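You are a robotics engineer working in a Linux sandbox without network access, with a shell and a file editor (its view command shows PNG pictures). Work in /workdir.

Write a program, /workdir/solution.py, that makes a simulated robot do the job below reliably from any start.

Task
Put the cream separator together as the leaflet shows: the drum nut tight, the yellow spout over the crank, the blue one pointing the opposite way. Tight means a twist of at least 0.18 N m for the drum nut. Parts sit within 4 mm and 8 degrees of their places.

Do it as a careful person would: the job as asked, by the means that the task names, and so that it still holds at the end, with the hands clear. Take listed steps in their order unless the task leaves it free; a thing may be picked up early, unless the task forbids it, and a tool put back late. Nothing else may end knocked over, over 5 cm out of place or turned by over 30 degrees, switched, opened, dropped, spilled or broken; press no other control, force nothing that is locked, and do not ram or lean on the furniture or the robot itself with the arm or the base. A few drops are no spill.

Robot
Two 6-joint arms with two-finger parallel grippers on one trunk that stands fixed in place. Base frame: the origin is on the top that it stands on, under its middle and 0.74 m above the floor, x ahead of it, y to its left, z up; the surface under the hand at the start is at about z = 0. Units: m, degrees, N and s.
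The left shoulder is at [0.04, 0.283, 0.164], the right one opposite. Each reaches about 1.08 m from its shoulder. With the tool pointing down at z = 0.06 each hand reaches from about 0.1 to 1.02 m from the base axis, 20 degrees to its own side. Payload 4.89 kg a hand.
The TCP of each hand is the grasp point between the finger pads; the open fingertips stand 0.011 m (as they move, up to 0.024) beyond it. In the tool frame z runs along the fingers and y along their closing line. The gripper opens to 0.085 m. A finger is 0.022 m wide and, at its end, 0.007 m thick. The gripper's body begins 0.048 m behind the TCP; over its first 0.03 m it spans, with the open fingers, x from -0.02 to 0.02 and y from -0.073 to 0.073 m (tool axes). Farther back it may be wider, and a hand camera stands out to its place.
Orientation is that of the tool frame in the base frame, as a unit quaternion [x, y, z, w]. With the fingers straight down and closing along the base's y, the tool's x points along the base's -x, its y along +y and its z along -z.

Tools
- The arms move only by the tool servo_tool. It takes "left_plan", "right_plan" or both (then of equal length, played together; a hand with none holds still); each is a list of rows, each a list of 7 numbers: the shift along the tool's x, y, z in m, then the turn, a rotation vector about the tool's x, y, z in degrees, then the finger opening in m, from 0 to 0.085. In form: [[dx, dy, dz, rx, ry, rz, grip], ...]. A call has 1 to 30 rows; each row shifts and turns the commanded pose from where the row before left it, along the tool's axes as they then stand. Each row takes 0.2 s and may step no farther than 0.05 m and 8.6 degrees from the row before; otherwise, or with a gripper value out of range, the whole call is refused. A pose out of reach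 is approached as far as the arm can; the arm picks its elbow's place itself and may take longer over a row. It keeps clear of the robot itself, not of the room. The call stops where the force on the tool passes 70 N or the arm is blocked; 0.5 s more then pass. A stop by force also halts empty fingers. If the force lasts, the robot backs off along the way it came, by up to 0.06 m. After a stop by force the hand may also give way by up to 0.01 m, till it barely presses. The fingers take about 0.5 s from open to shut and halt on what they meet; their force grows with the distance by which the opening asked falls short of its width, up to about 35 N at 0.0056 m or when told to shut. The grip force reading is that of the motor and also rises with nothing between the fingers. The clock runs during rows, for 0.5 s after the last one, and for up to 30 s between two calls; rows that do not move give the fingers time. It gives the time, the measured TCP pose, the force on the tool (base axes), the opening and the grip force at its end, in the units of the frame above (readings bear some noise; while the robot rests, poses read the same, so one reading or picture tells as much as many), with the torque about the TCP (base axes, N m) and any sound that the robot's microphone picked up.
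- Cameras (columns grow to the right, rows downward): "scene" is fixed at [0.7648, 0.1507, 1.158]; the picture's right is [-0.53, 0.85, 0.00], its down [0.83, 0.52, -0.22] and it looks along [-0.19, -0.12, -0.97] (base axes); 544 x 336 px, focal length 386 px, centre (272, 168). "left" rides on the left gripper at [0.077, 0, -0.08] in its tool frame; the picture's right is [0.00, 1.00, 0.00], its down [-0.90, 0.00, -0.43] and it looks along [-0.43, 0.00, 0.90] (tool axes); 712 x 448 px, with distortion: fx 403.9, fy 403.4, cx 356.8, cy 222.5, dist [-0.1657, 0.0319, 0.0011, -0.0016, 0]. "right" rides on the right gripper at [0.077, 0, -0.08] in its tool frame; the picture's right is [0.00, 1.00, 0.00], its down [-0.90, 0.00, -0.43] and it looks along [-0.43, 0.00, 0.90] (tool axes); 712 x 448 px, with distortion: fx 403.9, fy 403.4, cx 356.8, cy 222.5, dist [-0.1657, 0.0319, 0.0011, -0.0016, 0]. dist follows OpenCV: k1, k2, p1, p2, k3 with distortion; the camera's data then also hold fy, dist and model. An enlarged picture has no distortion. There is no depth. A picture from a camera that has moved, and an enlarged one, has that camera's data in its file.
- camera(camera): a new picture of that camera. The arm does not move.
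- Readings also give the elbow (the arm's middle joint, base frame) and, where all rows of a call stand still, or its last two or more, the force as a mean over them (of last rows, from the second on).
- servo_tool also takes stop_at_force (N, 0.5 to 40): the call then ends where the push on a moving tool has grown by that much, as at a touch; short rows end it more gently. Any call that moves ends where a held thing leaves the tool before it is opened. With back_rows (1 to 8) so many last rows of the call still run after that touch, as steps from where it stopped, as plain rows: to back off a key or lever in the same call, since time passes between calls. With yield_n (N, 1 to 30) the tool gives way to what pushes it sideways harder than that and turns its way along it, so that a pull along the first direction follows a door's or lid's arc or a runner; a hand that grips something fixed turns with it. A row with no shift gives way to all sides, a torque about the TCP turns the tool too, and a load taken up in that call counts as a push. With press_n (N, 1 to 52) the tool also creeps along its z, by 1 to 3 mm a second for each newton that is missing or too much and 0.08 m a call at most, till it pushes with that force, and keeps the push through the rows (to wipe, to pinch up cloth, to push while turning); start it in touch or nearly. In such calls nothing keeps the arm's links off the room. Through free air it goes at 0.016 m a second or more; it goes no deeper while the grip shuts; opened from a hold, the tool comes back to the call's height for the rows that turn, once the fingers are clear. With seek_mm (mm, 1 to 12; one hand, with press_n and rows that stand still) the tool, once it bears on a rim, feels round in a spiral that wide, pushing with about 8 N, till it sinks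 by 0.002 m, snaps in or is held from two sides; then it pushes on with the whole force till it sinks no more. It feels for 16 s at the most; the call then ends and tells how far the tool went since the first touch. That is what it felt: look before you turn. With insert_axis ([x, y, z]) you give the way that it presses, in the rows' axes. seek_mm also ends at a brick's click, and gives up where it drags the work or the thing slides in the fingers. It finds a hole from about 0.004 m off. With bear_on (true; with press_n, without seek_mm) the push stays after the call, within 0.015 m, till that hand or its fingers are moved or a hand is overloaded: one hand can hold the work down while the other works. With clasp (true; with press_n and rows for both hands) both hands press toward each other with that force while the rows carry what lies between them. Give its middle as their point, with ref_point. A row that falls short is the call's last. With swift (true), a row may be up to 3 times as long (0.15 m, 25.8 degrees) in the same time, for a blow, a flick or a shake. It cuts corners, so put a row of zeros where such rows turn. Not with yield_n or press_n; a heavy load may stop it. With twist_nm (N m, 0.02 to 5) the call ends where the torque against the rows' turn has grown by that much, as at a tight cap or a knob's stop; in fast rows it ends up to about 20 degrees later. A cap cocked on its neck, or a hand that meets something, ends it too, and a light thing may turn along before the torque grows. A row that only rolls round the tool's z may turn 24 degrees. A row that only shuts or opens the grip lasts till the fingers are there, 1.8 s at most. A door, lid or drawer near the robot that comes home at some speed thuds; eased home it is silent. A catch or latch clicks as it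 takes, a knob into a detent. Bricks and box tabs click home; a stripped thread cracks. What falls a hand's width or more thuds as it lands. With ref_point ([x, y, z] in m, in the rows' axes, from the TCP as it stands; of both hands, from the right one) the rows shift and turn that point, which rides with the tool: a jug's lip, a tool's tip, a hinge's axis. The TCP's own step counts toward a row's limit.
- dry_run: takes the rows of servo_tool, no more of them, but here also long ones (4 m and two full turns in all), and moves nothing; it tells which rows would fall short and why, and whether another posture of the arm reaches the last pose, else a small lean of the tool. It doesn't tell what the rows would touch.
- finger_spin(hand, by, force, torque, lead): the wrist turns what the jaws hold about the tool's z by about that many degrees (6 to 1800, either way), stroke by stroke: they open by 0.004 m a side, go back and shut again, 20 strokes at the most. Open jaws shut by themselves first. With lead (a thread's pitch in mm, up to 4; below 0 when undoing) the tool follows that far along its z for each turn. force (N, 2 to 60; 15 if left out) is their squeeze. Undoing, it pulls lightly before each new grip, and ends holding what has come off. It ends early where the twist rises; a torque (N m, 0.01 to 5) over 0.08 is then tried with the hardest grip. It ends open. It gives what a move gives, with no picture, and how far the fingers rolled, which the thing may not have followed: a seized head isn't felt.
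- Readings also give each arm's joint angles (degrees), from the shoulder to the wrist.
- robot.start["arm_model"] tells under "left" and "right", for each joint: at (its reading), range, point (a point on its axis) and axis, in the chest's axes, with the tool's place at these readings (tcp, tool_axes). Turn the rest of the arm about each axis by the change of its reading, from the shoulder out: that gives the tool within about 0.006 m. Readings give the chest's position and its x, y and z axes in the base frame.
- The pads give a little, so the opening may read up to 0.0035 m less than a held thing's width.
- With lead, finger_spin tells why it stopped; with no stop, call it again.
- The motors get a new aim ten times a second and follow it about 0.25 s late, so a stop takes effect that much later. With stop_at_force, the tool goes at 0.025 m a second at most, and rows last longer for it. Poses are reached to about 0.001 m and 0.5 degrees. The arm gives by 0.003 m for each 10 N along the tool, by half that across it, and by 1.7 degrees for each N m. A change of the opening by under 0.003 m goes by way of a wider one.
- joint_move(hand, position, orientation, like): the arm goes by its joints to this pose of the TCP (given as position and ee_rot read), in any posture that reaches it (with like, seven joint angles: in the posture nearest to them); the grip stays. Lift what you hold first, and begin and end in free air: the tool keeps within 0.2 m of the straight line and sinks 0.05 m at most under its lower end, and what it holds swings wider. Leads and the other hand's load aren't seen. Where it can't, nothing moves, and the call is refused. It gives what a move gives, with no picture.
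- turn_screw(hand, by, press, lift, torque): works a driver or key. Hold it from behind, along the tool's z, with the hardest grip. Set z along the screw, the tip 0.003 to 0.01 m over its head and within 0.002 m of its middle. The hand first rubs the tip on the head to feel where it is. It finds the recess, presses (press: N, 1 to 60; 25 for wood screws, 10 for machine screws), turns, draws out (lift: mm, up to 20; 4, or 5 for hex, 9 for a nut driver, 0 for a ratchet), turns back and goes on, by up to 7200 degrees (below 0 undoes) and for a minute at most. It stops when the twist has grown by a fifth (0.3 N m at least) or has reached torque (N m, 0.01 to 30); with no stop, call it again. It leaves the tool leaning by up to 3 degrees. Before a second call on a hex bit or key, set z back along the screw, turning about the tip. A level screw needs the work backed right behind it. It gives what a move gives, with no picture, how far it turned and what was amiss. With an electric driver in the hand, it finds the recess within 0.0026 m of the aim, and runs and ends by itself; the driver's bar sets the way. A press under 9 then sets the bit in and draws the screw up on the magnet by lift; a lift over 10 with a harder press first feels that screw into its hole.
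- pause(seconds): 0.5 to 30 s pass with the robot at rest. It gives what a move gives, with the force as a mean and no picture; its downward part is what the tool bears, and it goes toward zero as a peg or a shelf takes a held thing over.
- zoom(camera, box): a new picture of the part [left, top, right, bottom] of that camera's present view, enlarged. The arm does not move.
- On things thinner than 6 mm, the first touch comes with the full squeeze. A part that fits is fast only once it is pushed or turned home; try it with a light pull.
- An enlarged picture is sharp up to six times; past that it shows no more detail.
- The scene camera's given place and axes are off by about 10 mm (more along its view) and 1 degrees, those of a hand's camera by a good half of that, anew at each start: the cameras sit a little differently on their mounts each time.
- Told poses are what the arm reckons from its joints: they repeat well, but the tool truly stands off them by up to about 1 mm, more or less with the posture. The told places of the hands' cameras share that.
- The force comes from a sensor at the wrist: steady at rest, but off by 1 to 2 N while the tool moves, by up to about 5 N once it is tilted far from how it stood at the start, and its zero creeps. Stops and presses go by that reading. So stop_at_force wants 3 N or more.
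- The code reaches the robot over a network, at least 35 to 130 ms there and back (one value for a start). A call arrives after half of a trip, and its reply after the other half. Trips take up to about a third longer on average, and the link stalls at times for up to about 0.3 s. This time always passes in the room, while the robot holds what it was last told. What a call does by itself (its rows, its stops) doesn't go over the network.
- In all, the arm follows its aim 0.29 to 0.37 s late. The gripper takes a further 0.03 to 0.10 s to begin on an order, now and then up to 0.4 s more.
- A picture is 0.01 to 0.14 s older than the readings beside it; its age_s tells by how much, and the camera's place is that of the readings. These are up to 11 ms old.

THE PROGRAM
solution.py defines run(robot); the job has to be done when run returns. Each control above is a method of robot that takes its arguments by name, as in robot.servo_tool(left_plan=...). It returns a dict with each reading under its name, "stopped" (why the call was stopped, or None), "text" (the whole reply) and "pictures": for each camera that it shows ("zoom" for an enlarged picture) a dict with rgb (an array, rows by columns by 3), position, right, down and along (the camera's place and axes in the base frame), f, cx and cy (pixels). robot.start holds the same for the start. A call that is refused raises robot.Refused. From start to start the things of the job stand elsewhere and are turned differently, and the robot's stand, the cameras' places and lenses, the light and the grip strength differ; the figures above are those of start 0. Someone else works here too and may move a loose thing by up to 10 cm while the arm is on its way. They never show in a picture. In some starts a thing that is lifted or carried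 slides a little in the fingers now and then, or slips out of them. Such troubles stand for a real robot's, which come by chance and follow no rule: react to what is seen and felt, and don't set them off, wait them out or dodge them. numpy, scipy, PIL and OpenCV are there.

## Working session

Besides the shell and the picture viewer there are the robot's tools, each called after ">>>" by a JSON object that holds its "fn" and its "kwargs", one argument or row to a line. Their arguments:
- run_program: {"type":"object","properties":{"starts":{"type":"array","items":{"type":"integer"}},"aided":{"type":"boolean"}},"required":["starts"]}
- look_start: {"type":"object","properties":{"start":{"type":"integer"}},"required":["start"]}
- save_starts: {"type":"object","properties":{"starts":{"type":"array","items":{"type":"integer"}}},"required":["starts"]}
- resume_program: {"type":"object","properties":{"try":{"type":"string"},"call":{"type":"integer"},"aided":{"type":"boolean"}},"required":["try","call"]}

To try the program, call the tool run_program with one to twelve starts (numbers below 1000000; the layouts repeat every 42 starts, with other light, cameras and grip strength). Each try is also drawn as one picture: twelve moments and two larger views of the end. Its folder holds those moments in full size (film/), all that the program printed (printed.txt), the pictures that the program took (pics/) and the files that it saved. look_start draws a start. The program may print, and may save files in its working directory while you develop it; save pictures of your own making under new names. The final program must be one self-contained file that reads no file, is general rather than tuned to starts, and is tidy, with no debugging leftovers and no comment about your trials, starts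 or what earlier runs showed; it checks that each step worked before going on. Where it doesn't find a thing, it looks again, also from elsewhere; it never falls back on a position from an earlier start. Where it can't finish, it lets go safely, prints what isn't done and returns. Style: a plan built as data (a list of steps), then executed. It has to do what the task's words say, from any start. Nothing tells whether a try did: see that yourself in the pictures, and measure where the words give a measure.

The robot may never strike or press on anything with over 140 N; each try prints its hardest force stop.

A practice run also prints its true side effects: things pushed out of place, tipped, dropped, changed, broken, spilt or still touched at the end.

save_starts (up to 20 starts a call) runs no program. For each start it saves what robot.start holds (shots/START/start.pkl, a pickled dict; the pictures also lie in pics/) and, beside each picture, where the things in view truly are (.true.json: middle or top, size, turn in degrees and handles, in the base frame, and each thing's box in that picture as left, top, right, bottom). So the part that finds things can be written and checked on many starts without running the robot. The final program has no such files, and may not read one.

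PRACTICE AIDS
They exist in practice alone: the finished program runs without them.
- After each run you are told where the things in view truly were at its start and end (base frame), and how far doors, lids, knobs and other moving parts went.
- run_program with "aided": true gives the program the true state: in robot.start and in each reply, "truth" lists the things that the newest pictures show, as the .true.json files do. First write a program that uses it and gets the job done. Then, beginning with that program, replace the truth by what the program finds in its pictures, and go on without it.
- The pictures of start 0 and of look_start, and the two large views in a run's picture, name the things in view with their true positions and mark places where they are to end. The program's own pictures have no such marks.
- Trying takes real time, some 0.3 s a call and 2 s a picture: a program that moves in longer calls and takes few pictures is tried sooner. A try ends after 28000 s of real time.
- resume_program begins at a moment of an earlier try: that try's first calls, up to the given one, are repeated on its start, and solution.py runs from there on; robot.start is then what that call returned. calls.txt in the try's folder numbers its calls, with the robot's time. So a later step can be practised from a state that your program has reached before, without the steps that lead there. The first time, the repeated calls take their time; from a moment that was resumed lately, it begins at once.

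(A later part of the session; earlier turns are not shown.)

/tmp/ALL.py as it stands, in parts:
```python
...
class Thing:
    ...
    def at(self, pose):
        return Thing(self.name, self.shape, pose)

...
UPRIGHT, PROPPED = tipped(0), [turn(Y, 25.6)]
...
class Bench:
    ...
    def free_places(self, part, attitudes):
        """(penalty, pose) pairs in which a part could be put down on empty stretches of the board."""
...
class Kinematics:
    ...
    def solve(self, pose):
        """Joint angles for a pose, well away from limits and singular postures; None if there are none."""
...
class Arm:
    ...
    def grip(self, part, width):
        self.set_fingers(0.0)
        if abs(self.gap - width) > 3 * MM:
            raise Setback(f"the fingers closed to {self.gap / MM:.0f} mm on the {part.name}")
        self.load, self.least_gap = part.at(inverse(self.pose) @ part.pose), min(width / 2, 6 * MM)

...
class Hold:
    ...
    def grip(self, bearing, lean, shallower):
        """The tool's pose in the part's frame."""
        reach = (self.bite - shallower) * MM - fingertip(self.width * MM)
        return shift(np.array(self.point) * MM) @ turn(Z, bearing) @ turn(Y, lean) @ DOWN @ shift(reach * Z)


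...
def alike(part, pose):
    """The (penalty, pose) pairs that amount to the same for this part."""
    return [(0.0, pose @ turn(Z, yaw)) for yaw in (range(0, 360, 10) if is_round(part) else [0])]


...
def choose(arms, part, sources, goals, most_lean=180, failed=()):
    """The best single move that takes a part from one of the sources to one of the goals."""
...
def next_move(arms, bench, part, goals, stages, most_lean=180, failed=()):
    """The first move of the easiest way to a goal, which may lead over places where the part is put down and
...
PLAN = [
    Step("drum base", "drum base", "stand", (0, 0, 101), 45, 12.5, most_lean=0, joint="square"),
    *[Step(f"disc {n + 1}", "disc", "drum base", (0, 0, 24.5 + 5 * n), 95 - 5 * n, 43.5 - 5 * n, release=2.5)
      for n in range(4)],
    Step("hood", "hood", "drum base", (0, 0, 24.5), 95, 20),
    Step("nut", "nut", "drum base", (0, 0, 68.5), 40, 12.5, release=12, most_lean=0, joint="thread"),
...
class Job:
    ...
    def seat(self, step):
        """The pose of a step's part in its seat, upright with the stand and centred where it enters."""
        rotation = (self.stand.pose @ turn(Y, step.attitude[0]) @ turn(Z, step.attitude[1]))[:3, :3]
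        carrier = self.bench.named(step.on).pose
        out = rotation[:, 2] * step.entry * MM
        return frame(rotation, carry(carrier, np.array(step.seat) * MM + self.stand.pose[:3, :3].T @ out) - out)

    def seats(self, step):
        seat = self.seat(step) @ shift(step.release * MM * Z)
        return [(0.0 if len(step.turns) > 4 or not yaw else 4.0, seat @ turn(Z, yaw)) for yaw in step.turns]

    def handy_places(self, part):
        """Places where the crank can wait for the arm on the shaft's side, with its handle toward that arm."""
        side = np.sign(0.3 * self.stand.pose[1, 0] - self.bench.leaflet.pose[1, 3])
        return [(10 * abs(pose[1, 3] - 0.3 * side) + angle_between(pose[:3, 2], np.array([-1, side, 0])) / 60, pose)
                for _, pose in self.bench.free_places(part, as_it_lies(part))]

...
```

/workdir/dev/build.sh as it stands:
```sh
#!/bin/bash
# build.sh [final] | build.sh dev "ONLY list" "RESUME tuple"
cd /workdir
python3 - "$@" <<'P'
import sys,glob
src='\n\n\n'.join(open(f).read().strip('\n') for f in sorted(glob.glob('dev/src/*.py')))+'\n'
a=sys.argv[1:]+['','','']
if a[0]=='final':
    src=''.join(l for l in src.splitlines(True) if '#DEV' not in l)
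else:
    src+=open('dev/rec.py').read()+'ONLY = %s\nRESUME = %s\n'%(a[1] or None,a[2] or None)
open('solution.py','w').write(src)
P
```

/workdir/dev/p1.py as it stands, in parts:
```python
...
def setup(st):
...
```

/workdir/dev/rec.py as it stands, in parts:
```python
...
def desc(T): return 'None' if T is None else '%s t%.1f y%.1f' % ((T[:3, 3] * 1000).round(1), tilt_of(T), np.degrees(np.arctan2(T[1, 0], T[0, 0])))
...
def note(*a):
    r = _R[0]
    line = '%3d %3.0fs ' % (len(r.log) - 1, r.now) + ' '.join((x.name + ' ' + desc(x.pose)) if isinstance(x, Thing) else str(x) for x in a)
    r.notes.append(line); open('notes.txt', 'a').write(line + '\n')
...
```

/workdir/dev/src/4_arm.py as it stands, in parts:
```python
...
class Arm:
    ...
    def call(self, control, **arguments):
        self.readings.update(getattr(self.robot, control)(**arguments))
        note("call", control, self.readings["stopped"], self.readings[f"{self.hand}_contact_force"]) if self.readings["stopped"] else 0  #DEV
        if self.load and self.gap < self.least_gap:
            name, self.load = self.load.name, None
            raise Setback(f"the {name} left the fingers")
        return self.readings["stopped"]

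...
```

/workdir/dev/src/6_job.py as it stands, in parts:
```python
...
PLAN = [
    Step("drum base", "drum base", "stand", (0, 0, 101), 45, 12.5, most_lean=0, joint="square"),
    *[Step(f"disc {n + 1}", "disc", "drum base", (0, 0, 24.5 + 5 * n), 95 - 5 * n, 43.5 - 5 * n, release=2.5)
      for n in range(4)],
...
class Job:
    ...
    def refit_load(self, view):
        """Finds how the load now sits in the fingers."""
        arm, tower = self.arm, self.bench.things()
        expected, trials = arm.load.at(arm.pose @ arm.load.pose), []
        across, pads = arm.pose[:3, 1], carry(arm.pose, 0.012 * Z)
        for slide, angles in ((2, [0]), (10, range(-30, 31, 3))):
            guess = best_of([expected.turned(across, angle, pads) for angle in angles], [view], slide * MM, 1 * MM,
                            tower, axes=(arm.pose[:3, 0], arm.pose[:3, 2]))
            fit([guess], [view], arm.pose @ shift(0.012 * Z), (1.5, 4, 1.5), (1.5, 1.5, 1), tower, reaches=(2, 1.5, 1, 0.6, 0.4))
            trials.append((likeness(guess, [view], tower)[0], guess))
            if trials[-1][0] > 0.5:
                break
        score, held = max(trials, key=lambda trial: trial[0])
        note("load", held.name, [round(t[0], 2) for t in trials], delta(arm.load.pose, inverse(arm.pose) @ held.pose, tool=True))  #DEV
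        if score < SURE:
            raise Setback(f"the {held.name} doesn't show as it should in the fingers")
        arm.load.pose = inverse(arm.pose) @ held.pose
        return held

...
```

```bash
cd /workdir; cat > /tmp/q.py <<'E'
import sys; A=sys.argv[1:]; sys.argv=['x']
__name__='x'
exec(open('/workdir/dev/p1.py').read())
for st in map(int,A):
    job=setup(st); print('==',st)
    for step in PLAN[:-1]:
        p=job.parts[step.part]
        if step.on=='board': p.pose=next_move(job.arms,job.bench,p,job.handy_places(p),()).goal; continue
        p.pose=job.seat(step); job.bench.loose.remove(p); job.bench.tower.append(p)
    step=PLAN[-1]; p=job.parts['crank']
    def show(m):
        if not m.arm: print('none'); return
        print(m.arm.hand,round(m.cost,2),m.grip[:3,2],m.grip[:3,1],desc(m.source),m.arm.kinematics.solve(m.source@m.grip).round(),desc(m.goal),m.arm.kinematics.solve(m.goal@m.grip).round())
    a=choose(job.arms,p,job.bench.free_places(p,PROPPED),job.seats(step)[:1]); show(a)
    b=choose(job.arms,p,alike(p,p.pose),alike(p,a.source)); show(b)
    b=choose(job.arms,p,alike(p,p.pose),job.bench.free_places(p,PROPPED)); show(b)
    q=p.at(b.goal); b=choose(job.arms,p,alike(p,q.pose),job.seats(step)[:1]); show(b)
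E
python3 /tmp/q.py 0 1 > /tmp/a.txt & python3 /tmp/q.py 8 13 > /tmp/b.txt; wait; cat /tmp/a.txt /tmp/b.txt
```

```text
== 0
left 2.54 [-0.34  0.   -0.94] [-0. -1.  0.] [571.1 270.9  18.1] tilt 25.6 yaw 180.0 [  3.  27. 151. 223.  92.   2.] [495.9  -5.   72.2] tilt 90.0 yaw -154.4 [  0.  23. 130. 152.  20.  88.]
none
left 1.92 [-0.   -0.87 -0.5 ] [-1.  0.  0.] [576.5 241.1  23.5] tilt 90.0 yaw -121.0 [ -2.  15. 144. 185.  74. -30.] [554.9 237.2  18.1] tilt 25.6 yaw -120.0 [ 21.  52.  64.  55. 110.  18.]
left 3.57 [-0.43  0.25 -0.87] [-0.5  -0.87  0.  ] [554.9 237.2  18.1] tilt 25.6 yaw -120.0 [ 34.  31. 126. 177. 141.  51.] [495.9  -5.   72.2] tilt 90.0 yaw -154.4 [  3.  27. 137. 197.  31.  94.]
== 1
right 3.88 [-0.17  0.   -0.98] [-0. -1.  0.] [ 550.3 -234.    18.1] tilt 25.6 yaw 180.0 [ 10.  17. 147. 199.  96.   8.] [431.  -87.   72.2] tilt 90.0 yaw 26.6 [-16.  13. 137.  92.  19.  31.]
right 7.63 [-0.   -0.87 -0.5 ] [-1.  0.  0.] [ 429.3 -257.8   23.5] tilt 90.0 yaw -30.0 [-27.  -1. 152. 152.  60. -86.] [ 550.3 -234.    18.1] tilt 25.6 yaw 180.0 [-27.  18. 142. 136.  30.  34.]
right 4.9 [-0.   -0.87 -0.5 ] [-1.  0.  0.] [ 429.3 -257.8   23.5] tilt 90.0 yaw -30.0 [-27.  -1. 152. 152.  60. -86.] [ 489.7 -354.    18.1] tilt 25.6 yaw 0.0 [ 16.  36.  99.  90. 141. -67.]
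right 7.33 [-0.17  0.   -0.98] [0. 1. 0.] [ 489.7 -354.    18.1] tilt 25.6 yaw 0.0 [-6. 31. 93. 89. 94. -5.] [431.  -87.   72.2] tilt 90.0 yaw 26.6 [ -16.   13.  137.   92.   19. -149.]
== 8
left 3.61 [ 0.    0.64 -0.77] [ 1. -0.  0.] [520.  199.7  18.1] tilt 25.6 yaw 90.0 [ -5.  33.  94.  82.  74. -21.] [495.  -49.8  72.2] tilt 90.0 yaw 114.6 [14. 63. 50. 22. 38. 90.]
none
left 1.92 [-0.   -0.87 -0.5 ] [-1.  0.  0.] [556.2 230.7  23.5] tilt 90.0 yaw -120.0 [  0.  14. 146. 187.  76. -27.] [535.2 256.2  18.1] tilt 25.6 yaw -120.0 [ 20.  49.  71.  59. 111.  18.]
left 3.62 [ 0.    0.64 -0.77] [-1.  0.  0.] [535.2 256.2  18.1] tilt 25.6 yaw -120.0 [ 14.  28. 147. 221.  98. -29.] [495.  -49.8  72.2] tilt 90.0 yaw 114.6 [ 14.  63.  50.  22.  38. -90.]
== 13
left 3.89 [ 0.    0.64 -0.77] [ 1. -0.  0.] [536.8 188.1  18.1] tilt 25.6 yaw 90.0 [ -4.  35.  90.  81.  73. -20.] [527.7 -88.5  72.2] tilt 90.0 yaw 122.6 [14. 64. 46. 21. 30. 90.]
left 2.64 [-0.   -0.64 -0.77] [ 1. -0.  0.] [568.8 201.5  23.5] tilt 90.0 yaw -149.0 [-18.  23. 148. 186.  42. 109.] [536.8 188.1  18.1] tilt 25.6 yaw 90.0 [ -8.  25. 150. 215.  65.  10.]
left 2.02 [-0.   -0.87 -0.5 ] [-1.  0.  0.] [568.8 201.5  23.5] tilt 90.0 yaw -149.0 [ -7.  13. 140. 166.  63. -63.] [551.9 244.7  18.1] tilt 25.6 yaw -120.0 [ 21.  52.  66.  56. 111.  18.]
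left 3.9 [ 0.    0.64 -0.77] [-1.  0.  0.] [551.9 244.7  18.1] tilt 25.6 yaw -120.0 [ 15.  28. 144. 218.  99. -28.] [527.7 -88.5  72.2] tilt 90.0 yaw 122.6 [ 14.  64.  46.  21.  30. -90.]
```

```bash
cd /workdir
dev/build.sh dev "['drum base','disc 1','disc 2','disc 3','disc 4','hood','nut']"; tail -3 solution.py
```

```text
    finally: rec.save()
ONLY = ['drum base','disc 1','disc 2','disc 3','disc 4','hood','nut']
RESUME = None
```

>>> {"fn": "run_program", "kwargs": {
  "starts": [2,4]
}}

```text
start 2: the program ran to its end; ended at 496 s after 137 calls; force stops 0; side effects: none; picture: runs/009_start2/film.png
truly, at the start (base frame, m): separator stand middle [0.481, 0.015, 0.071], turned 91.0 degrees; drum base middle [0.5, 0.131, 0.055], turned 89.0 degrees; cone disc middle [0.594, 0.151, 0.028], turned 91.0 degrees; cone disc middle [0.593, 0.231, 0.028], turned 91.0 degrees; cone disc middle [0.592, 0.311, 0.028], turned 91.0 degrees; cone disc middle [0.591, 0.391, 0.028], turned 91.0 degrees; drum hood middle [0.389, 0.159, 0.036], turned -44.0 degrees; skim milk spout middle [0.424, -0.192, 0.033], turned -89.0 degrees; cream spout middle [0.525, -0.286, 0.033], turned 91.0 degrees; float chamber middle [0.667, -0.121, 0.042], turned -5.0 degrees; milk float middle [0.679, -0.227, 0.028], turned 33.0 degrees; separator milk bowl middle [0.468, 0.341, 0.046], turned 165.0 degrees; separator crank middle [0.627, 0.015, 0.023], turned 91.0 degrees; drum nut middle [0.685, -0.358, 0.021], turned 24.0 degrees; separator board middle [0.521, 0.015, 0.019], turned 91.0 degrees; cream separator leaflet middle [0.212, -0.106, 0.133], turned 95.0 degrees
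truly, at the end (base frame, m): separator stand middle [0.481, 0.015, 0.071], turned 91.0 degrees; drum base middle [0.481, 0.014, 0.154], turned 89.0 degrees; cone disc middle [0.481, 0.013, 0.161], turned 68.0 degrees; cone disc middle [0.481, 0.013, 0.156], turned 68.0 degrees; cone disc middle [0.481, 0.014, 0.151], turned 58.0 degrees; cone disc middle [0.481, 0.013, 0.147], turned 46.0 degrees; drum hood middle [0.481, 0.013, 0.16], turned -57.0 degrees; skim milk spout middle [0.424, -0.192, 0.033], turned -89.0 degrees; cream spout middle [0.525, -0.286, 0.033], turned 91.0 degrees; float chamber middle [0.667, -0.121, 0.042], turned -5.0 degrees; milk float middle [0.679, -0.227, 0.028], turned 33.0 degrees; separator milk bowl middle [0.468, 0.341, 0.046], turned 165.0 degrees; separator crank middle [0.627, 0.015, 0.023], turned 91.0 degrees; drum nut middle [0.481, 0.014, 0.189], turned 49.0 degrees
REAL 1208 s, in calls 1131 s

start 4: the program ran to its end; ended at 468 s after 141 calls; force stops 0; side effects: none; picture: runs/009_start4/film.png
truly, at the start (base frame, m): separator stand middle [0.482, 0.016, 0.071], turned -23.0 degrees; drum base middle [0.72, 0.073, 0.055], turned -175.0 degrees; cone disc middle [0.641, 0.133, 0.028], turned 90.0 degrees; cone disc middle [0.642, 0.213, 0.028], turned 90.0 degrees; cone disc middle [0.643, 0.293, 0.028], turned 90.0 degrees; cone disc middle [0.643, 0.373, 0.028], turned 90.0 degrees; drum hood middle [0.536, 0.174, 0.036], turned -86.0 degrees; skim milk spout middle [0.463, -0.205, 0.033], turned -90.0 degrees; cream spout middle [0.562, -0.301, 0.033], turned 90.0 degrees; float chamber middle [0.649, -0.162, 0.042], turned 90.0 degrees; milk float middle [0.683, -0.458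, 0.014], turned -55.0 degrees; separator milk bowl middle [0.379, 0.346, 0.042], turned 85.0 degrees; separator crank middle [0.671, -0.003, 0.023], turned 90.0 degrees; drum nut middle [0.461, -0.353, 0.021], turned -162.0 degrees; separator board middle [0.565, -0.001, 0.019], turned 90.0 degrees; cream separator leaflet middle [0.255, -0.044, 0.133], turned 89.0 degrees
truly, at the end (base frame, m): separator stand middle [0.482, 0.016, 0.071], turned -23.0 degrees; drum base middle [0.48, 0.017, 0.154], turned 154.0 degrees; cone disc middle [0.48, 0.017, 0.156], turned 69.0 degrees; cone disc middle [0.48, 0.017, 0.16], turned 69.0 degrees; cone disc middle [0.48, 0.017, 0.147], turned 56.0 degrees; cone disc middle [0.48, 0.017, 0.151], turned 46.0 degrees; drum hood middle [0.48, 0.016, 0.16], turned -110.0 degrees; skim milk spout middle [0.463, -0.205, 0.033], turned -91.0 degrees; cream spout middle [0.562, -0.301, 0.033], turned 89.0 degrees; float chamber middle [0.649, -0.162, 0.042], turned 89.0 degrees; milk float middle [0.683, -0.458, 0.014], turned -55.0 degrees; separator milk bowl middle [0.379, 0.346, 0.042], turned 85.0 degrees; separator crank middle [0.671, -0.003, 0.023], turned 89.0 degrees; drum nut middle [0.48, 0.017, 0.189], turned -131.0 degrees
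REAL 1127 s, in calls 1049 s
```

```bash
cd /workdir; cut -c1-260 runs/009_start2/notes.txt
```

```text
 13  21s calibrated right 0.77 stand [481.2  13.5  14. ] t0.0 y-0.0
 26  46s calibrated left 0.83 stand [480.3  13.4  14. ] t0.0 y0.0
 26  46s stand stand [480.6  13.4  13.9] t0.1 y90.9 board board [521.2  14.1  -0.4] t0.0 y0.9 leaflet leaflet [310.2 -98.    0. ] t0.0 y6.0
 26  46s found bowl [468.4 340.5  14. ] t0.2 y-0.0 0.76
 26  46s found blue spout [ 423.2 -157.3   14. ] t0.3 y-90.6 0.64
 26  46s found yellow spout [ 525.8 -321.1   14.7] t0.3 y90.8 0.71
 26  46s found chamber [ 666.2 -121.9   14.1] t0.3 y0.0 0.61
 26  46s found hood [388.5 158.1  14.1] t0.1 y-0.0 0.66
 26  46s found drum base [500.1 130.5  14.1] t0.3 y0.0 0.58
 26  46s found disc 1 [590.2 389.9  19.4] t0.1 y-0.0 0.74
 26  46s found disc 2 [591.3 310.1  19.2] t0.3 y0.0 0.72
 26  46s found disc 3 [592.3 230.   19.2] t0.3 y0.0 0.69
 26  46s found disc 4 [593.7 149.9  19. ] t0.1 y-0.0 0.66
 26  46s found float [ 678.9 -227.9   12.9] t0.4 y-0.0 0.64
 26  46s found crank [595.9  -5.1  23.2] t89.4 y90.7 0.52
 26  46s found nut [ 685.3 -358.9   13.9] t0.7 y0.0 0.55
 26  46s ==== STEP drum base
 26  46s move drum base True left 0.05 lean 0
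 28  82s glance drum base 0.72 d[-0.3  0.1 -0.6] r[0.5 0.2 0. ]
 31  88s glance drum base 0.68 d[-0.2  0.1  0.4] r[0.  0.1 0. ]
 32  89s gripped drum base 13.5
 35  94s load drum base [np.float64(0.55)] d[-0.1 -1.   0.1] r[ 0.4 -0.2 -0. ]
 35  94s tower stand [0.74 0.73] d[-0.1  0.1  0.2] r[ 0. -0. -0.]
 38 100s call servo_tool stopped in row 6 (left hand): the force on the tool changed by as much as was asked; the commanded pose now lies on the row's line, as far along as the tool got [0.3, -0.5, -2.1]
 38 100s push drum base True short 10.5 [0.3, -0.5, -2.1]
 41 105s call servo_tool stopped in row 7 (left hand): the force on the tool changed by as much as was asked; the commanded pose now lies on the row's line, as far along as the tool got [0.0, -0.4, -1.1]
 41 105s push drum base True short 9.3 [0.0, -0.4, -1.1]
 44 111s push drum base False short -1.8 [-0.1, -0.2, 1.0]
 47 114s tower stand [0.84 0.95] d[-0.1  0.2  0.1] r[ 0. -0. -0.]
 47 114s seated drum base 0.64 d[ 0.  -0.5 -1.7] r[ 0.  -0.2  0. ]
 47 114s ==== STEP disc 1
 47 114s move disc 1 True left 0.0 lean 0
 49 120s glance disc 1 0.85 d[ 0.1 -0.3  0.1] r[-0.   0.2  0. ]
 52 125s glance disc 1 0.8 d[ 0.1 -0.  -0.2] r[-0.  -0.1 -0. ]
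 53 127s gripped disc 1 47.3
 56 134s load disc 1 [np.float64(0.58)] d[ 0.1  0.1 -0.3] r[-0.6  0.  -0. ]
 56 134s tower drum base [0.63 0.88] d[ 0.  -0.2  0. ] r[-0. -0. -0.]
 58 141s push disc 1 False short 0.5 [0.5, 0.2, -0.2]
 61 144s tower drum base [0.73 0.94] d[-0.3 -0.1  0.1] r[-0.   0.2 -0. ]
 61 144s seated disc 1 0.74 d[-0.2  0.6 -0.5] r[-0. -0.  0.]
 61 144s ==== STEP disc 2
 61 144s move disc 2 True left 0.0 lean 0
 63 149s glance disc 2 0.84 d[ 0.1 -0.2  0.2] r[-0.2 -0.   0. ]
 66 155s glance disc 2 0.75 d[ 0.  -0.3 -0. ] r[-0.2 -0.   0. ]
 67 156s gripped disc 2 48.0
 70 162s load disc 2 [np.float64(0.58)] d[ 0.  -0.5 -0.4] r[ 1.2 -0.  -0. ]
 70 162s tower drum base [0.62 0.83] d[ 0.3  0.2 -0.2] r[ 0.  -0.1 -0.1]
 72 169s push disc 2 False short 0.6 [0.3, -0.2, 0.1]
 75 173s tower drum base [0.69 0.87] d[-0.1  0.   0.2] r[-0.  0.  0.]
 75 173s seated disc 2 0.66 d[-0.1  0.6 -0.3] r[ 0.3  0.1 -0. ]
 75 173s ==== STEP disc 3
 75 173s move disc 3 True left 0.0 lean 0
 77 178s glance disc 3 0.83 d[ 0.  -0.2 -0. ] r[ 0.1 -0.2 -0. ]
 80 183s glance disc 3 0.75 d[-0.2 -0.1  0.5] r[-0.1  0.1  0. ]
 81 185s gripped disc 3 47.3
 84 191s load disc 3 [np.float64(0.59)] d[-0.3 -0.5 -0.4] r[ 1.2 -0.2  0. ]
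 84 191s tower drum base [0.64 0.85] d[ 0.3 -0.1 -0.2] r[-0.  -0.1 -0.1]
 86 198s push disc 3 False short -0.1 [-0.2, 0.0, 0.0]
 89 201s tower drum base [0.68 0.79] d[-0.   0.1  0. ] r[0.1 0.1 0. ]
 89 201s seated disc 3 0.78 d[-0.2  0.3 -0.6] r[ 0.6 -0.1 -0. ]
 89 201s ==== STEP disc 4
 89 201s move disc 4 True left 0.0 lean 0
 91 206s glance disc 4 0.83 d[-0.1 -0.1  0.5] r[ 0.2 -0.  -0. ]
 94 211s glance disc 4 0.77 d[ 0.  -0.  -0.1] r[-0.1 -0.  -0. ]
 95 213s gripped disc 4 47.3
 98 218s load disc 4 [np.float64(0.59)] d[ 0.1 -0.4 -0.4] r[ 1.  -0.1  0. ]
 98 218s tower drum base [0.62 0.7 ] d[-0.  -0.3  0.1] r[-0.1 -0.2 -0. ]
100 225s push disc 4 False short -0.0 [0.0, -0.2, 0.4]
103 228s tower drum base [0.67 0.76] d[ 0.1  0.5 -0.1] r[0.1 0.1 0.1]
103 228s seated disc 4 0.74 d[-0.3  0.2 -0.9] r[ 0.8 -0.3 -0.1]
103 228s ==== STEP hood
103 228s move hood True left 0.0 lean 0
105 233s glance hood 0.83 d[-0.6  0.1  0.4] r[ 0.1 -0.1 -0. ]
108 238s glance hood 0.76 d[ 0.1 -0.2  0.1] r[0.1 0.  0. ]
110 241s gripped hood 58.0
113 247s load hood [np.float64(0.62)] d[-0.1 -0.1 -0.1] r[ 0.  -0.1  0. ]
113 247s tower drum base [0.63 0.54] d[-0.1 -0.2  0.1] r[-0.  -0.2 -0.1]
115 254s call servo_tool stopped in row 26 (left hand): the force on the tool changed by as much as was asked; the commanded pose now lies on the row's line, as far along as the tool got [0.0, -0.1, 0.8]
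115 254s push hood True short 0.4 [0.0, -0.1, 0.8]
118 258s tower drum base [0.6  0.61] d[-0.5  0.2  0. ] r[-0.   0.5  0. ]
118 258s seated hood 0.76 d[-0.1 -0.1  0.1] r[-0.1 -0.1 -0. ]
118 258s ==== STEP nut
118 258s move nut True right 1.82 lean 0
121 267s glance nut 0.64 d[-0.7  0.3  1.5] r[ 0.   0.5 -0. ]
124 273s glance nut 0.54 d[ 0.2 -0.  -0.5] r[ 0.1 -0.1  0. ]
125 274s gripped nut 28.0
128 281s load nut [np.float64(0.43), np.float64(0.38)] d[-0.3 -0.4  0.2] r[-0.6 -0.3  0. ]
128 281s tower drum base [0.42 0.24] d[ 1.3 -0.2  0.1] r[-0.3 -0.   0. ]
130 285s call servo_tool stopped in row 10 (right hand): the force on the tool changed by as much as was asked; the commanded pose now lies on the row's line, as far along as the tool got [-0.6, -0.7, 0.5]
130 285s push nut True short -1.1 [-0.6, -0.7, 0.5]
131 349s spin None ['time_s: 349.0', 'fingers rolled: 1050.0', 'strokes: 7'] [0.48 0.01 0.22]
132 410s spin None ['time_s: 410.5', 'fingers rolled: 900.0', 'strokes: 6'] [0.48 0.01 0.21]
133 487s call finger_spin the twist at the wrist rose to the torque asked for [-0.4, -0.1, -0.1]
133 487s spin the twist at the wrist rose to the torque asked for ['time_s: 487.3', 'fingers rolled: 840.0', 'strokes: 7', 'stopped: the twist at the wrist rose to the torque asked for'] [0.48 0.01 0.21]
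136 491s tower drum base [0.76 0.21] d[-0.3 -0.1  0.5] r[ 0.  -0.  -0.1]
136 491s seated nut 0.56 d[-0.   0.5  0.4] r[0.2 0.4 0.1]
```

```bash
cd /workdir; grep -E "push|spin|seated|calibr|stand" runs/009_start4/notes.txt | cut -c1-330; awk '{print}' runs/009_start4/calls.txt | cut -c1-70 | sed -n 20,75p
```

```text
 13  22s calibrated right 0.78 stand [480.4  16.7  14. ] t0.0 y-0.0
 26  46s calibrated left 0.81 stand [480.4  16.6  14. ] t0.0 y0.0
 26  46s stand stand [480.5  16.7  13.9] t0.1 y-23.1 board board [565.3  -0.9  -0.2] t0.0 y-0.7 leaflet leaflet [351.3 -48.    0. ] t0.0 y0.0
 36  95s tower stand [0.71 0.74] d[-0.1 -0.3  0.1] r[-0. -0.  0.]
 39 102s push drum base True short 10.6 [0.2, 0.0, -0.6]
 42 107s push drum base True short 10.7 [-0.2, -0.9, -0.8]
 45 112s push drum base True short 9.6 [-0.4, 0.2, -1.0]
 48 118s push drum base False short -1.3 [0.4, -0.2, 1.0]
 51 122s tower stand [0.83 0.94] d[-0.   0.6 -0.2] r[-0.  0. -0.]
 51 122s seated drum base 0.63 d[ 0.1 -0.1 -1.3] r[0.1 0.2 0. ]
 62 147s push disc 1 False short -0.3 [0.7, 0.0, 0.6]
 65 151s seated disc 1 0.73 d[-0.5  0.1 -0.4] r[ 0.1  0.3 -0. ]
 76 177s push disc 2 False short -0.0 [-0.4, -0.2, 0.5]
 79 180s seated disc 2 0.71 d[-0.6  0.4 -0. ] r[-0.1  0.7 -0. ]
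 90 205s push disc 3 False short -0.6 [0.3, 0.3, 0.6]
 93 208s seated disc 3 0.73 d[-0.3  0.4 -0.8] r[-0.1  0.5  0. ]
104 234s push disc 4 False short -0.5 [-0.4, -0.2, 0.3]
107 237s seated disc 4 0.77 d[-0.2  0.4 -1.3] r[-0.1  0.4  0. ]
118 262s push hood True short 0.2 [0.7, -0.2, 0.8]
121 265s seated hood 0.76 d[ 0.2 -0.3  0.1] r[ 0.2  0.1 -0. ]
134 295s push nut False short -1.9 [-1.0, -0.6, 2.4]
135 360s spin None ['time_s: 359.5', 'fingers rolled: 1050.0', 'strokes: 7'] [0.48 0.02 0.21]
136 422s spin None ['time_s: 422.4', 'fingers rolled: 900.0', 'strokes: 6'] [0.48 0.02 0.21]
137 459s call finger_spin the twist at the wrist rose to the torque asked for [-0.2, 0.1, -0.1]
137 459s spin the twist at the wrist rose to the torque asked for ['time_s: 459.4', 'fingers rolled: 255.0', 'strokes: 4', 'stopped: the twist at the wrist rose to the torque asked for'] [0.48 0.02 0.21]
140 463s seated nut 0.57 d[-0.2 -0.4  0.6] r[-0.1 -0.4  0. ]
20 34.2 s zoom
21 38.3 s servo_tool
22 38.4 s zoom
23 42.4 s servo_tool
24 42.4 s zoom
25 46.4 s servo_tool
26 46.5 s zoom
27 81.3 s servo_tool
28 81.4 s zoom
29 83.2 s servo_tool
30 86.7 s servo_tool
31 86.8 s zoom
32 88.2 s servo_tool
33 89.5 s servo_tool
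34 91.6 s servo_tool
35 95.4 s servo_tool
36 95.5 s zoom
37 96.9 s servo_tool
38 99.6 s servo_tool
39 101.5 s servo_tool
40 103.0 s servo_tool
41 104.8 s servo_tool
42 106.7 s servo_tool
43 108.0 s servo_tool
44 110.0 s servo_tool
45 111.7 s servo_tool
46 113.1 s servo_tool
47 115.0 s servo_tool
48 118.1 s servo_tool
49 119.2 s servo_tool
50 121.5 s servo_tool
51 121.5 s zoom
52 126.7 s servo_tool
53 126.7 s zoom
54 128.5 s servo_tool
55 132.0 s servo_tool
56 132.1 s zoom
57 133.9 s servo_tool
58 136.0 s servo_tool
59 140.2 s servo_tool
60 140.2 s zoom
61 141.7 s servo_tool
62 147.4 s servo_tool
63 148.5 s servo_tool
64 150.6 s servo_tool
65 150.7 s zoom
66 156.2 s servo_tool
67 156.3 s zoom
68 158.0 s servo_tool
69 161.3 s servo_tool
70 161.4 s zoom
71 163.2 s servo_tool
72 165.3 s servo_tool
73 169.9 s servo_tool
74 170.0 s zoom
75 171.4 s servo_tool
```

```bash
cd /workdir; sed -i 's/(0, 0, 101), 45, 12.5/(0, 0, 99.5), 45, 14/; s/24.5 + 5 \* n), 95 - 5 \* n, 43.5 - 5 \* n/24 + 4.7 * n), 95 - 5 * n, 43.5 - 5 * n/' dev/src/6_job.py
sed -i 's/\[round(t\[0\], 2) for t in trials\]/np.array([t[0] for t in trials])/' dev/src/6_job.py
python3 - <<'E'
s=open('/workdir/dev/src/4_arm.py').read()
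s=s.replace('''note("call", control, self.readings["stopped"], self.readings[f"{self.hand}_contact_force"]) if self.readings["stopped"] else 0  #DEV''','''note("call", control, self.readings["stopped"], self.readings[f"{self.hand}_contact_force"]) if self.readings["stopped"] and "changed by as much" not in self.readings["stopped"] else 0  #DEV
        [note("TEXT", l) for l in self.readings["text"].split("\\n") if not l.startswith(("left", "right", "chest", "time_s", "stopped", "fingers rolled", "strokes"))]  #DEV''')
open('/workdir/dev/src/4_arm.py','w').write(s)
E
dev/build.sh dev "['blue spout','yellow spout','chamber','float','bowl','crank']"
```

```text
(no output)
```

>>> {"fn": "run_program", "kwargs": {
  "starts": [9,4]
}}

```text
start 9: the program ran to its end; ended at 212 s after 88 calls; force stops 0; side effects: none; picture: runs/010_start9/film.png
truly, at the start (base frame, m): separator stand middle [0.53, -0.008, 0.071], turned 89.0 degrees; drum base middle [0.739, 0.259, 0.055], turned 150.0 degrees; cone disc middle [0.649, 0.122, 0.028], turned 89.0 degrees; cone disc middle [0.651, 0.202, 0.028], turned 89.0 degrees; cone disc middle [0.653, 0.282, 0.028], turned 89.0 degrees; cone disc middle [0.655, 0.362, 0.028], turned 89.0 degrees; drum hood middle [0.503, 0.151, 0.036], turned -155.0 degrees; skim milk spout middle [0.465, -0.213, 0.033], turned -91.0 degrees; cream spout middle [0.562, -0.311, 0.033], turned 89.0 degrees; float chamber middle [0.651, -0.173, 0.042], turned 89.0 degrees; milk float middle [0.743, -0.284, 0.021], turned 155.0 degrees; separator milk bowl middle [0.402, 0.364, 0.042], turned 105.0 degrees; separator crank middle [0.676, -0.014, 0.023], turned 89.0 degrees; drum nut middle [0.737, -0.343, 0.014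], turned 109.0 degrees; cream separator leaflet middle [0.241, -0.091, 0.133], turned 87.0 degrees; separator board middle [0.57, -0.011, 0.019], turned 89.0 degrees
truly, at the end (base frame, m): separator stand middle [0.53, -0.008, 0.071], turned 89.0 degrees; drum base middle [0.739, 0.259, 0.055], turned 150.0 degrees; cone disc middle [0.649, 0.122, 0.028], turned 89.0 degrees; cone disc middle [0.651, 0.202, 0.028], turned 89.0 degrees; cone disc middle [0.653, 0.282, 0.028], turned 89.0 degrees; cone disc middle [0.655, 0.362, 0.028], turned 89.0 degrees; drum hood middle [0.503, 0.151, 0.036], turned -155.0 degrees; skim milk spout middle [0.53, -0.045, 0.133], turned -92.0 degrees; cream spout middle [0.533, 0.025, 0.165], turned 89.0 degrees; float chamber middle [0.532, -0.01, 0.206], turned 107.0 degrees; milk float middle [0.744, -0.284, 0.021], turned 155.0 degrees; separator milk bowl middle [0.402, 0.364, 0.042], turned 105.0 degrees; separator crank middle [0.55, 0.319, 0.023], turned -151.0 degrees; drum nut middle [0.737, -0.343, 0.014], turned 109.0 degrees
Not done: float, bowl, crank (the right arm was stopped: stopped in row 12 (right hand): the arm was blocked (upper arm on something outside); the commanded pose is now the measured one).
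REAL 386 s, in calls 326 s

start 4: the program ran to its end; ended at 369 s after 154 calls; force stops 0; side effects: sep crank is still touched; picture: runs/010_start4/film.png
truly, at the start (base frame, m): separator stand middle [0.482, 0.016, 0.071], turned -23.0 degrees; drum base middle [0.72, 0.073, 0.055], turned -175.0 degrees; cone disc middle [0.641, 0.133, 0.028], turned 90.0 degrees; cone disc middle [0.642, 0.213, 0.028], turned 90.0 degrees; cone disc middle [0.643, 0.293, 0.028], turned 90.0 degrees; cone disc middle [0.643, 0.373, 0.028], turned 90.0 degrees; drum hood middle [0.536, 0.174, 0.036], turned -86.0 degrees; skim milk spout middle [0.463, -0.205, 0.033], turned -90.0 degrees; cream spout middle [0.562, -0.301, 0.033], turned 90.0 degrees; float chamber middle [0.649, -0.162, 0.042], turned 90.0 degrees; milk float middle [0.683, -0.458, 0.014], turned -55.0 degrees; separator milk bowl middle [0.379, 0.346, 0.042], turned 85.0 degrees; separator crank middle [0.671, -0.003, 0.023], turned 90.0 degrees; drum nut middle [0.461, -0.353, 0.021], turned -162.0 degrees; separator board middle [0.565, -0.001, 0.019], turned 90.0 degrees; cream separator leaflet middle [0.255, -0.044, 0.133], turned 89.0 degrees
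truly, at the end (base frame, m): separator stand middle [0.482, 0.016, 0.071], turned -23.0 degrees; drum base middle [0.72, 0.073, 0.055], turned -175.0 degrees; cone disc middle [0.641, 0.133, 0.028], turned 90.0 degrees; cone disc middle [0.642, 0.213, 0.028], turned 90.0 degrees; cone disc middle [0.643, 0.293, 0.028], turned 90.0 degrees; cone disc middle [0.643, 0.373, 0.028], turned 90.0 degrees; drum hood middle [0.536, 0.174, 0.036], turned -86.0 degrees; skim milk spout middle [0.448, 0.031, 0.133], turned 157.0 degrees; cream spout middle [0.511, 0.003, 0.165], turned -23.0 degrees; float chamber middle [0.48, 0.018, 0.206], turned 116.0 degrees; separator milk bowl middle [0.48, 0.018, 0.26], turned 33.0 degrees; separator crank middle [0.591, -0.028, 0.091], turned 108.0 degrees; drum nut middle [0.461, -0.353, 0.021], turned -162.0 degrees; separator board middle [0.565, -0.001, 0.019], turned 90.0 degrees; cream separator leaflet middle [0.257, -0.03, 0.133], turned 89.0 degrees
Not done: crank (the crank won't go into its seat).
Traceback (most recent call last):
  File "solution.py", line 1460, in run
    try: _run(rec)
         ~~~~^^^^^
  File "solution.py", line 1402, in run
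    job.park(arm)
    ~~~~~~~~^^^^^
  File "solution.py", line 1109, in park
    arm.travel(place)
    ~~~~~~~~~~^^^^^^^
  File "solution.py", line 887, in travel
    legs = self.route(goal, self.gap if opening is None else max(self.gap, opening))
  File "solution.py", line 884, in route
    raise Setback(f"the {self.hand} arm has no clear way")
<run_path>.Setback: the right arm has no clear way

REAL 690 s, in calls 601 s
```

```bash
cd /workdir; grep -v found runs/010_start9/notes.txt | cut -c1-200 | tail -n +4;  grep -v found runs/010_start4/notes.txt | cut -c1-200 | tail -n +4
```

```text
 26  45s ==== STEP blue spout
 26  45s move blue spout True right 0.64 lean 0
 29  85s glance blue spout 0.66 d[-0.8  0.1  0.3] r[-0.2 -0.2  1.2]
 32  90s glance blue spout 0.6 d[0.1 0.4 0.2] r[ 0.7 -0.4  0.3]
 34  93s gripped blue spout 22.0
 37  98s load blue spout [0.62] d[-0.   0.1  2.6] r[-0.1 -1.1 -0.2]
 37  98s tower stand [0.74 0.78] d[ 0.2 -1.5 -0.2] r[-0.  0.  0.]
 39 106s push blue spout False short -0.9 [-0.8, 0.2, 2.0]
 42 109s tower stand [0. 0.] d[-0.4  0.2 -0. ] r[-0. -0. -0.]
 42 109s seated blue spout 0.71 d[ 0.2  1.2 -1.9] r[ 0.1  0.1 -0.3]
 42 109s ==== STEP crank
 42 109s move crank True left 1.11 lean 90
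 46 123s glance crank 0.58 d[-0.5  1.3  2.7] r[ 1.4  0.4 -0.3]
 49 128s glance crank 0.37 d[0.1 0.  0.2] r[-0.5 -0.1  0. ]
 51 130s gripped crank 18.3
 56 144s ==== STEP yellow spout
 56 144s move yellow spout True right 0.7 lean 0
 59 153s glance yellow spout 0.67 d[-0.1  0.2 -0.4] r[-0.2  0.2  0. ]
 62 158s glance yellow spout 0.56 d[ 0.2 -0.1 -0.1] r[-0.4 -0.7 -0.1]
 64 161s gripped yellow spout 22.0
 67 167s load yellow spout [0.61] d[ 0.2 -0.3 -0.3] r[-0.4  0.  -0. ]
 67 167s tower blue spout [0.56 0.59] d[ 0.4 -0.2  0.2] r[-0.1 -0.   0. ]
 69 173s push yellow spout True short -0.2 [1.2, -0.6, -0.3]
 72 176s tower blue spout [0.13 0.32] d[-0.4  0.1  0. ] r[ 0.  0. -0.]
 72 176s seated yellow spout 0.66 d[ 0.1 -0.5 -0.4] r[ 0.1  0.3 -0. ]
 72 176s ==== STEP chamber
 72 176s move chamber True right 0.24 lean 0
 74 182s glance chamber 0.76 d[-0.8 -0.3  1.3] r[-0.2  0.1 -0. ]
 77 187s glance chamber 0.68 d[-0.1 -0.1  0. ] r[0.1 0.1 0. ]
 78 189s gripped chamber 45.9
 81 195s load chamber [0.65] d[ 0.3 -0.5  0. ] r[0.2 0.2 0. ]
 81 195s tower yellow spout [0.56 0.16] d[ 0.1 -0.3 -0. ] r[ 0.1 -0.1  0.1]
 83 201s push chamber False short -0.8 [0.0, -0.2, 2.8]
 86 204s tower yellow spout [0.52 0.2 ] d[ 0.3 -0.   0.1] r[ 0.2  0.  -0.1]
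 86 204s seated chamber 0.74 d[ 0.2 -0.1 -0.8] r[-0.1  0.1  0.1]
 86 204s ==== STEP float
 86 204s move float True right 2.44 lean 10
 87 208s call servo_tool stopped in row 12 (right hand): the arm was blocked (upper arm on something outside); the commanded pose is now the measured one [-0.8, 0.3, -1.1]
 87 208s TEXT the right upper arm leant on something, up to 77 N
 87 208s TEXT hardest press of base, trunk or arm so far: 75 N
 87 208s TEXT stops so far: 1
 88 212s TEXT the right upper arm leant on something, up to 51 N
 88 212s TEXT hardest press of base, trunk or arm so far: 75 N
 88 212s TEXT stops so far: 1
 26  46s ==== STEP blue spout
 26  46s move blue spout True right 0.86 lean 0
 29  85s glance blue spout 0.72 d[-0.2  0.4 -0.1] r[ 0.7 -0.1  0.1]
 32  91s glance blue spout 0.64 d[-0.1 -0.3  0.3] r[-1.1  0.3 -0.4]
 34  94s gripped blue spout 22.0
 38 105s load blue spout [0.59] d[-0.   0.1 -0.4] r[-0.3  0.4  0.1]
 38 105s tower stand [0.79 0.62] d[-0.   0.2 -0.1] r[-0.  -0.  -0.1]
 40 113s push blue spout True short -0.7 [0.7, -0.6, 0.7]
 43 117s tower stand [0. 0.] d[ 0.  -0.   0.2] r[0.  0.  0.1]
 43 117s seated blue spout 0.7 d[ 0.1 -0.4 -1.2] r[-0.1  0.9 -0. ]
 43 117s ==== STEP crank
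 57 140s move crank True right 2.24 lean 90
 59 166s glance crank 0.54 d[-0.1 -0.4  0.9] r[1.  0.1 0.4]
 62 172s glance crank 0.45 d[ 0.1 -0.1 -0.3] r[ 0.1 -0.2 -0. ]
 64 174s gripped crank 18.4
 69 188s ==== STEP yellow spout
 69 188s move yellow spout True right 0.28 lean 0
 72 198s glance yellow spout 0.64 d[0.  0.2 0.3] r[-0.5 -0.   0.1]
 75 203s glance yellow spout 0.54 d[-0.2 -0.2  0.3] r[-0.2  0.4  0.1]
 76 204s gripped yellow spout 22.0
 79 212s load yellow spout [0.59] d[-0.1 -0.4  0.4] r[-0.1 -1.   0.1]
 79 212s tower blue spout [0.63 0.37] d[-0.3 -0.2 -0.3] r[ 0. -0.  0.]
 81 218s push yellow spout True short -0.2 [0.0, -0.2, 0.0]
 84 222s tower blue spout [0.51 0.2 ] d[ 0.2 -0.2  0.1] r[ 0.  -0.   0.1]
 84 222s seated yellow spout 0.7 d[-0.  -0.2 -0.8] r[ 0.2  0.1 -0.5]
 84 222s ==== STEP chamber
 84 222s move chamber True right 0.08 lean 0
 86 226s glance chamber 0.77 d[-0.  -0.7  0.6] r[-0.3 -0.2 -0. ]
 89 232s glance chamber 0.71 d[-0.1  0.1  0. ] r[-0.  0.  0.]
 90 234s gripped chamber 46.0
 93 240s load chamber [0.65] d[ 0.  -0.6  0. ] r[ 0.2 -0.  -0. ]
 93 240s tower yellow spout [0.43 0.07] d[-0.1  0.4  0. ] r[-0.1  0.  -0.3]
 95 246s push chamber False short -1.0 [-0.2, -0.7, 3.1]
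 98 250s tower yellow spout [0.43 0.12] d[0.1 0.4 0.1] r[-0.  -0.   0.2]
 98 250s seated chamber 0.7 d[ 0.5  0.3 -0.9] r[-0.1 -0.  -0.2]
 98 250s ==== STEP float
 98 250s move float True right 0.17 lean 0
100 256s glance float 0.72 d[-0.5  0.   0.4] r[-0.3 -0.2  0. ]
103 261s glance float 0.68 d[-0.1 -0.   0.2] r[ 0.1  0.  -0. ]
104 263s gripped float 13.6
107 271s load float [0.53] d[-0.3  0.1  0.1] r[-0.1 -0.1  0. ]
107 271s tower chamber [0.66 0.8 ] d[-0.1 -0.  -0.1] r[-0.  0. -0.]
109 276s push float False short 0.1 [-0.4, -0.1, 0.0]
112 280s tower chamber [0.69 0.82] d[-0.   0.1 -0.1] r[0. 0. 0.]
112 280s seated float 0.5 d[ 0.  -0.  -0.5] r[-0.1  0.  -0. ]
112 280s ==== STEP bowl
112 280s move bowl True left 0.03 lean 0
115 289s glance bowl 0.73 d[ 0.6 -1.   1.1] r[-0.3  0.2 -0.1]
118 294s glance bowl 0.63 d[ 0.1 -0.1  0.4] r[-0.1 -0.1 -0. ]
120 297s gripped bowl 3.2
123 304s load bowl [0.45 0.56] d[-3.3  1.3  0.1] r[-0.3  0.4  0.1]
123 304s tower chamber [0.55 0.19] d[ 0.2 -0.5  0.1] r[0.  0.  0.4]
125 305s load bowl [0.56] d[ 0.2  0.4 -0.2] r[-0.3  0.1  0. ]
125 305s tower chamber [0.52 0.17] d[-0.2  0.   0.1] r[0.  0.  0.1]
127 310s push bowl True short 1.3 [-0.6, 0.5, -1.6]
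130 314s tower chamber [0.23 0.02] d[0.  0.2 0. ] r[-0. -0. -0.]
130 314s seated bowl 0.72 d[ 0.6  0.3 -0.2] r[0.1 0.1 0. ]
130 314s ==== STEP crank
130 314s move crank True right 5.09 lean 50
133 327s glance crank 0.58 d[-0.2 -1.3 -0.5] r[-0.8 -1.3 -0.3]
136 332s glance crank 0.48 d[ 0.4  0.7 -0.1] r[ 0.4 -0.3  0. ]
138 334s gripped crank 18.4
141 347s TEXT the right upper arm leant on something, up to 8 N
143 349s load crank [0.47 0.47] d[-0.6 -0.2  0.3] r[ 0.5 -0.5  0.8]
143 349s tower shaft [0. 0.] d[-1.7  1.   0.4] r[-0.  0. -0.]
145 353s push crank True short 18.6 [4.5, 0.7, -6.2]
147 355s load crank [0.54] d[-0.1  0.1  0. ] r[-0.  -0.1 -0.1]
147 355s tower shaft [0. 0.] d[-1.   0.8  0.2] r[-0.  0. -0.]
149 360s push crank True short 3.3 [4.7, 1.5, -5.6]
151 362s load crank [0.33 0.49] d[-1.5  0.3 -1.7] r[-1.4 -1.7  0.7]
151 362s tower shaft [0. 0.] d[-0.3  0.1 -0.1] r[-0.  0. -0.]
153 367s push crank True short 3.6 [4.9, 0.6, -6.6]
```

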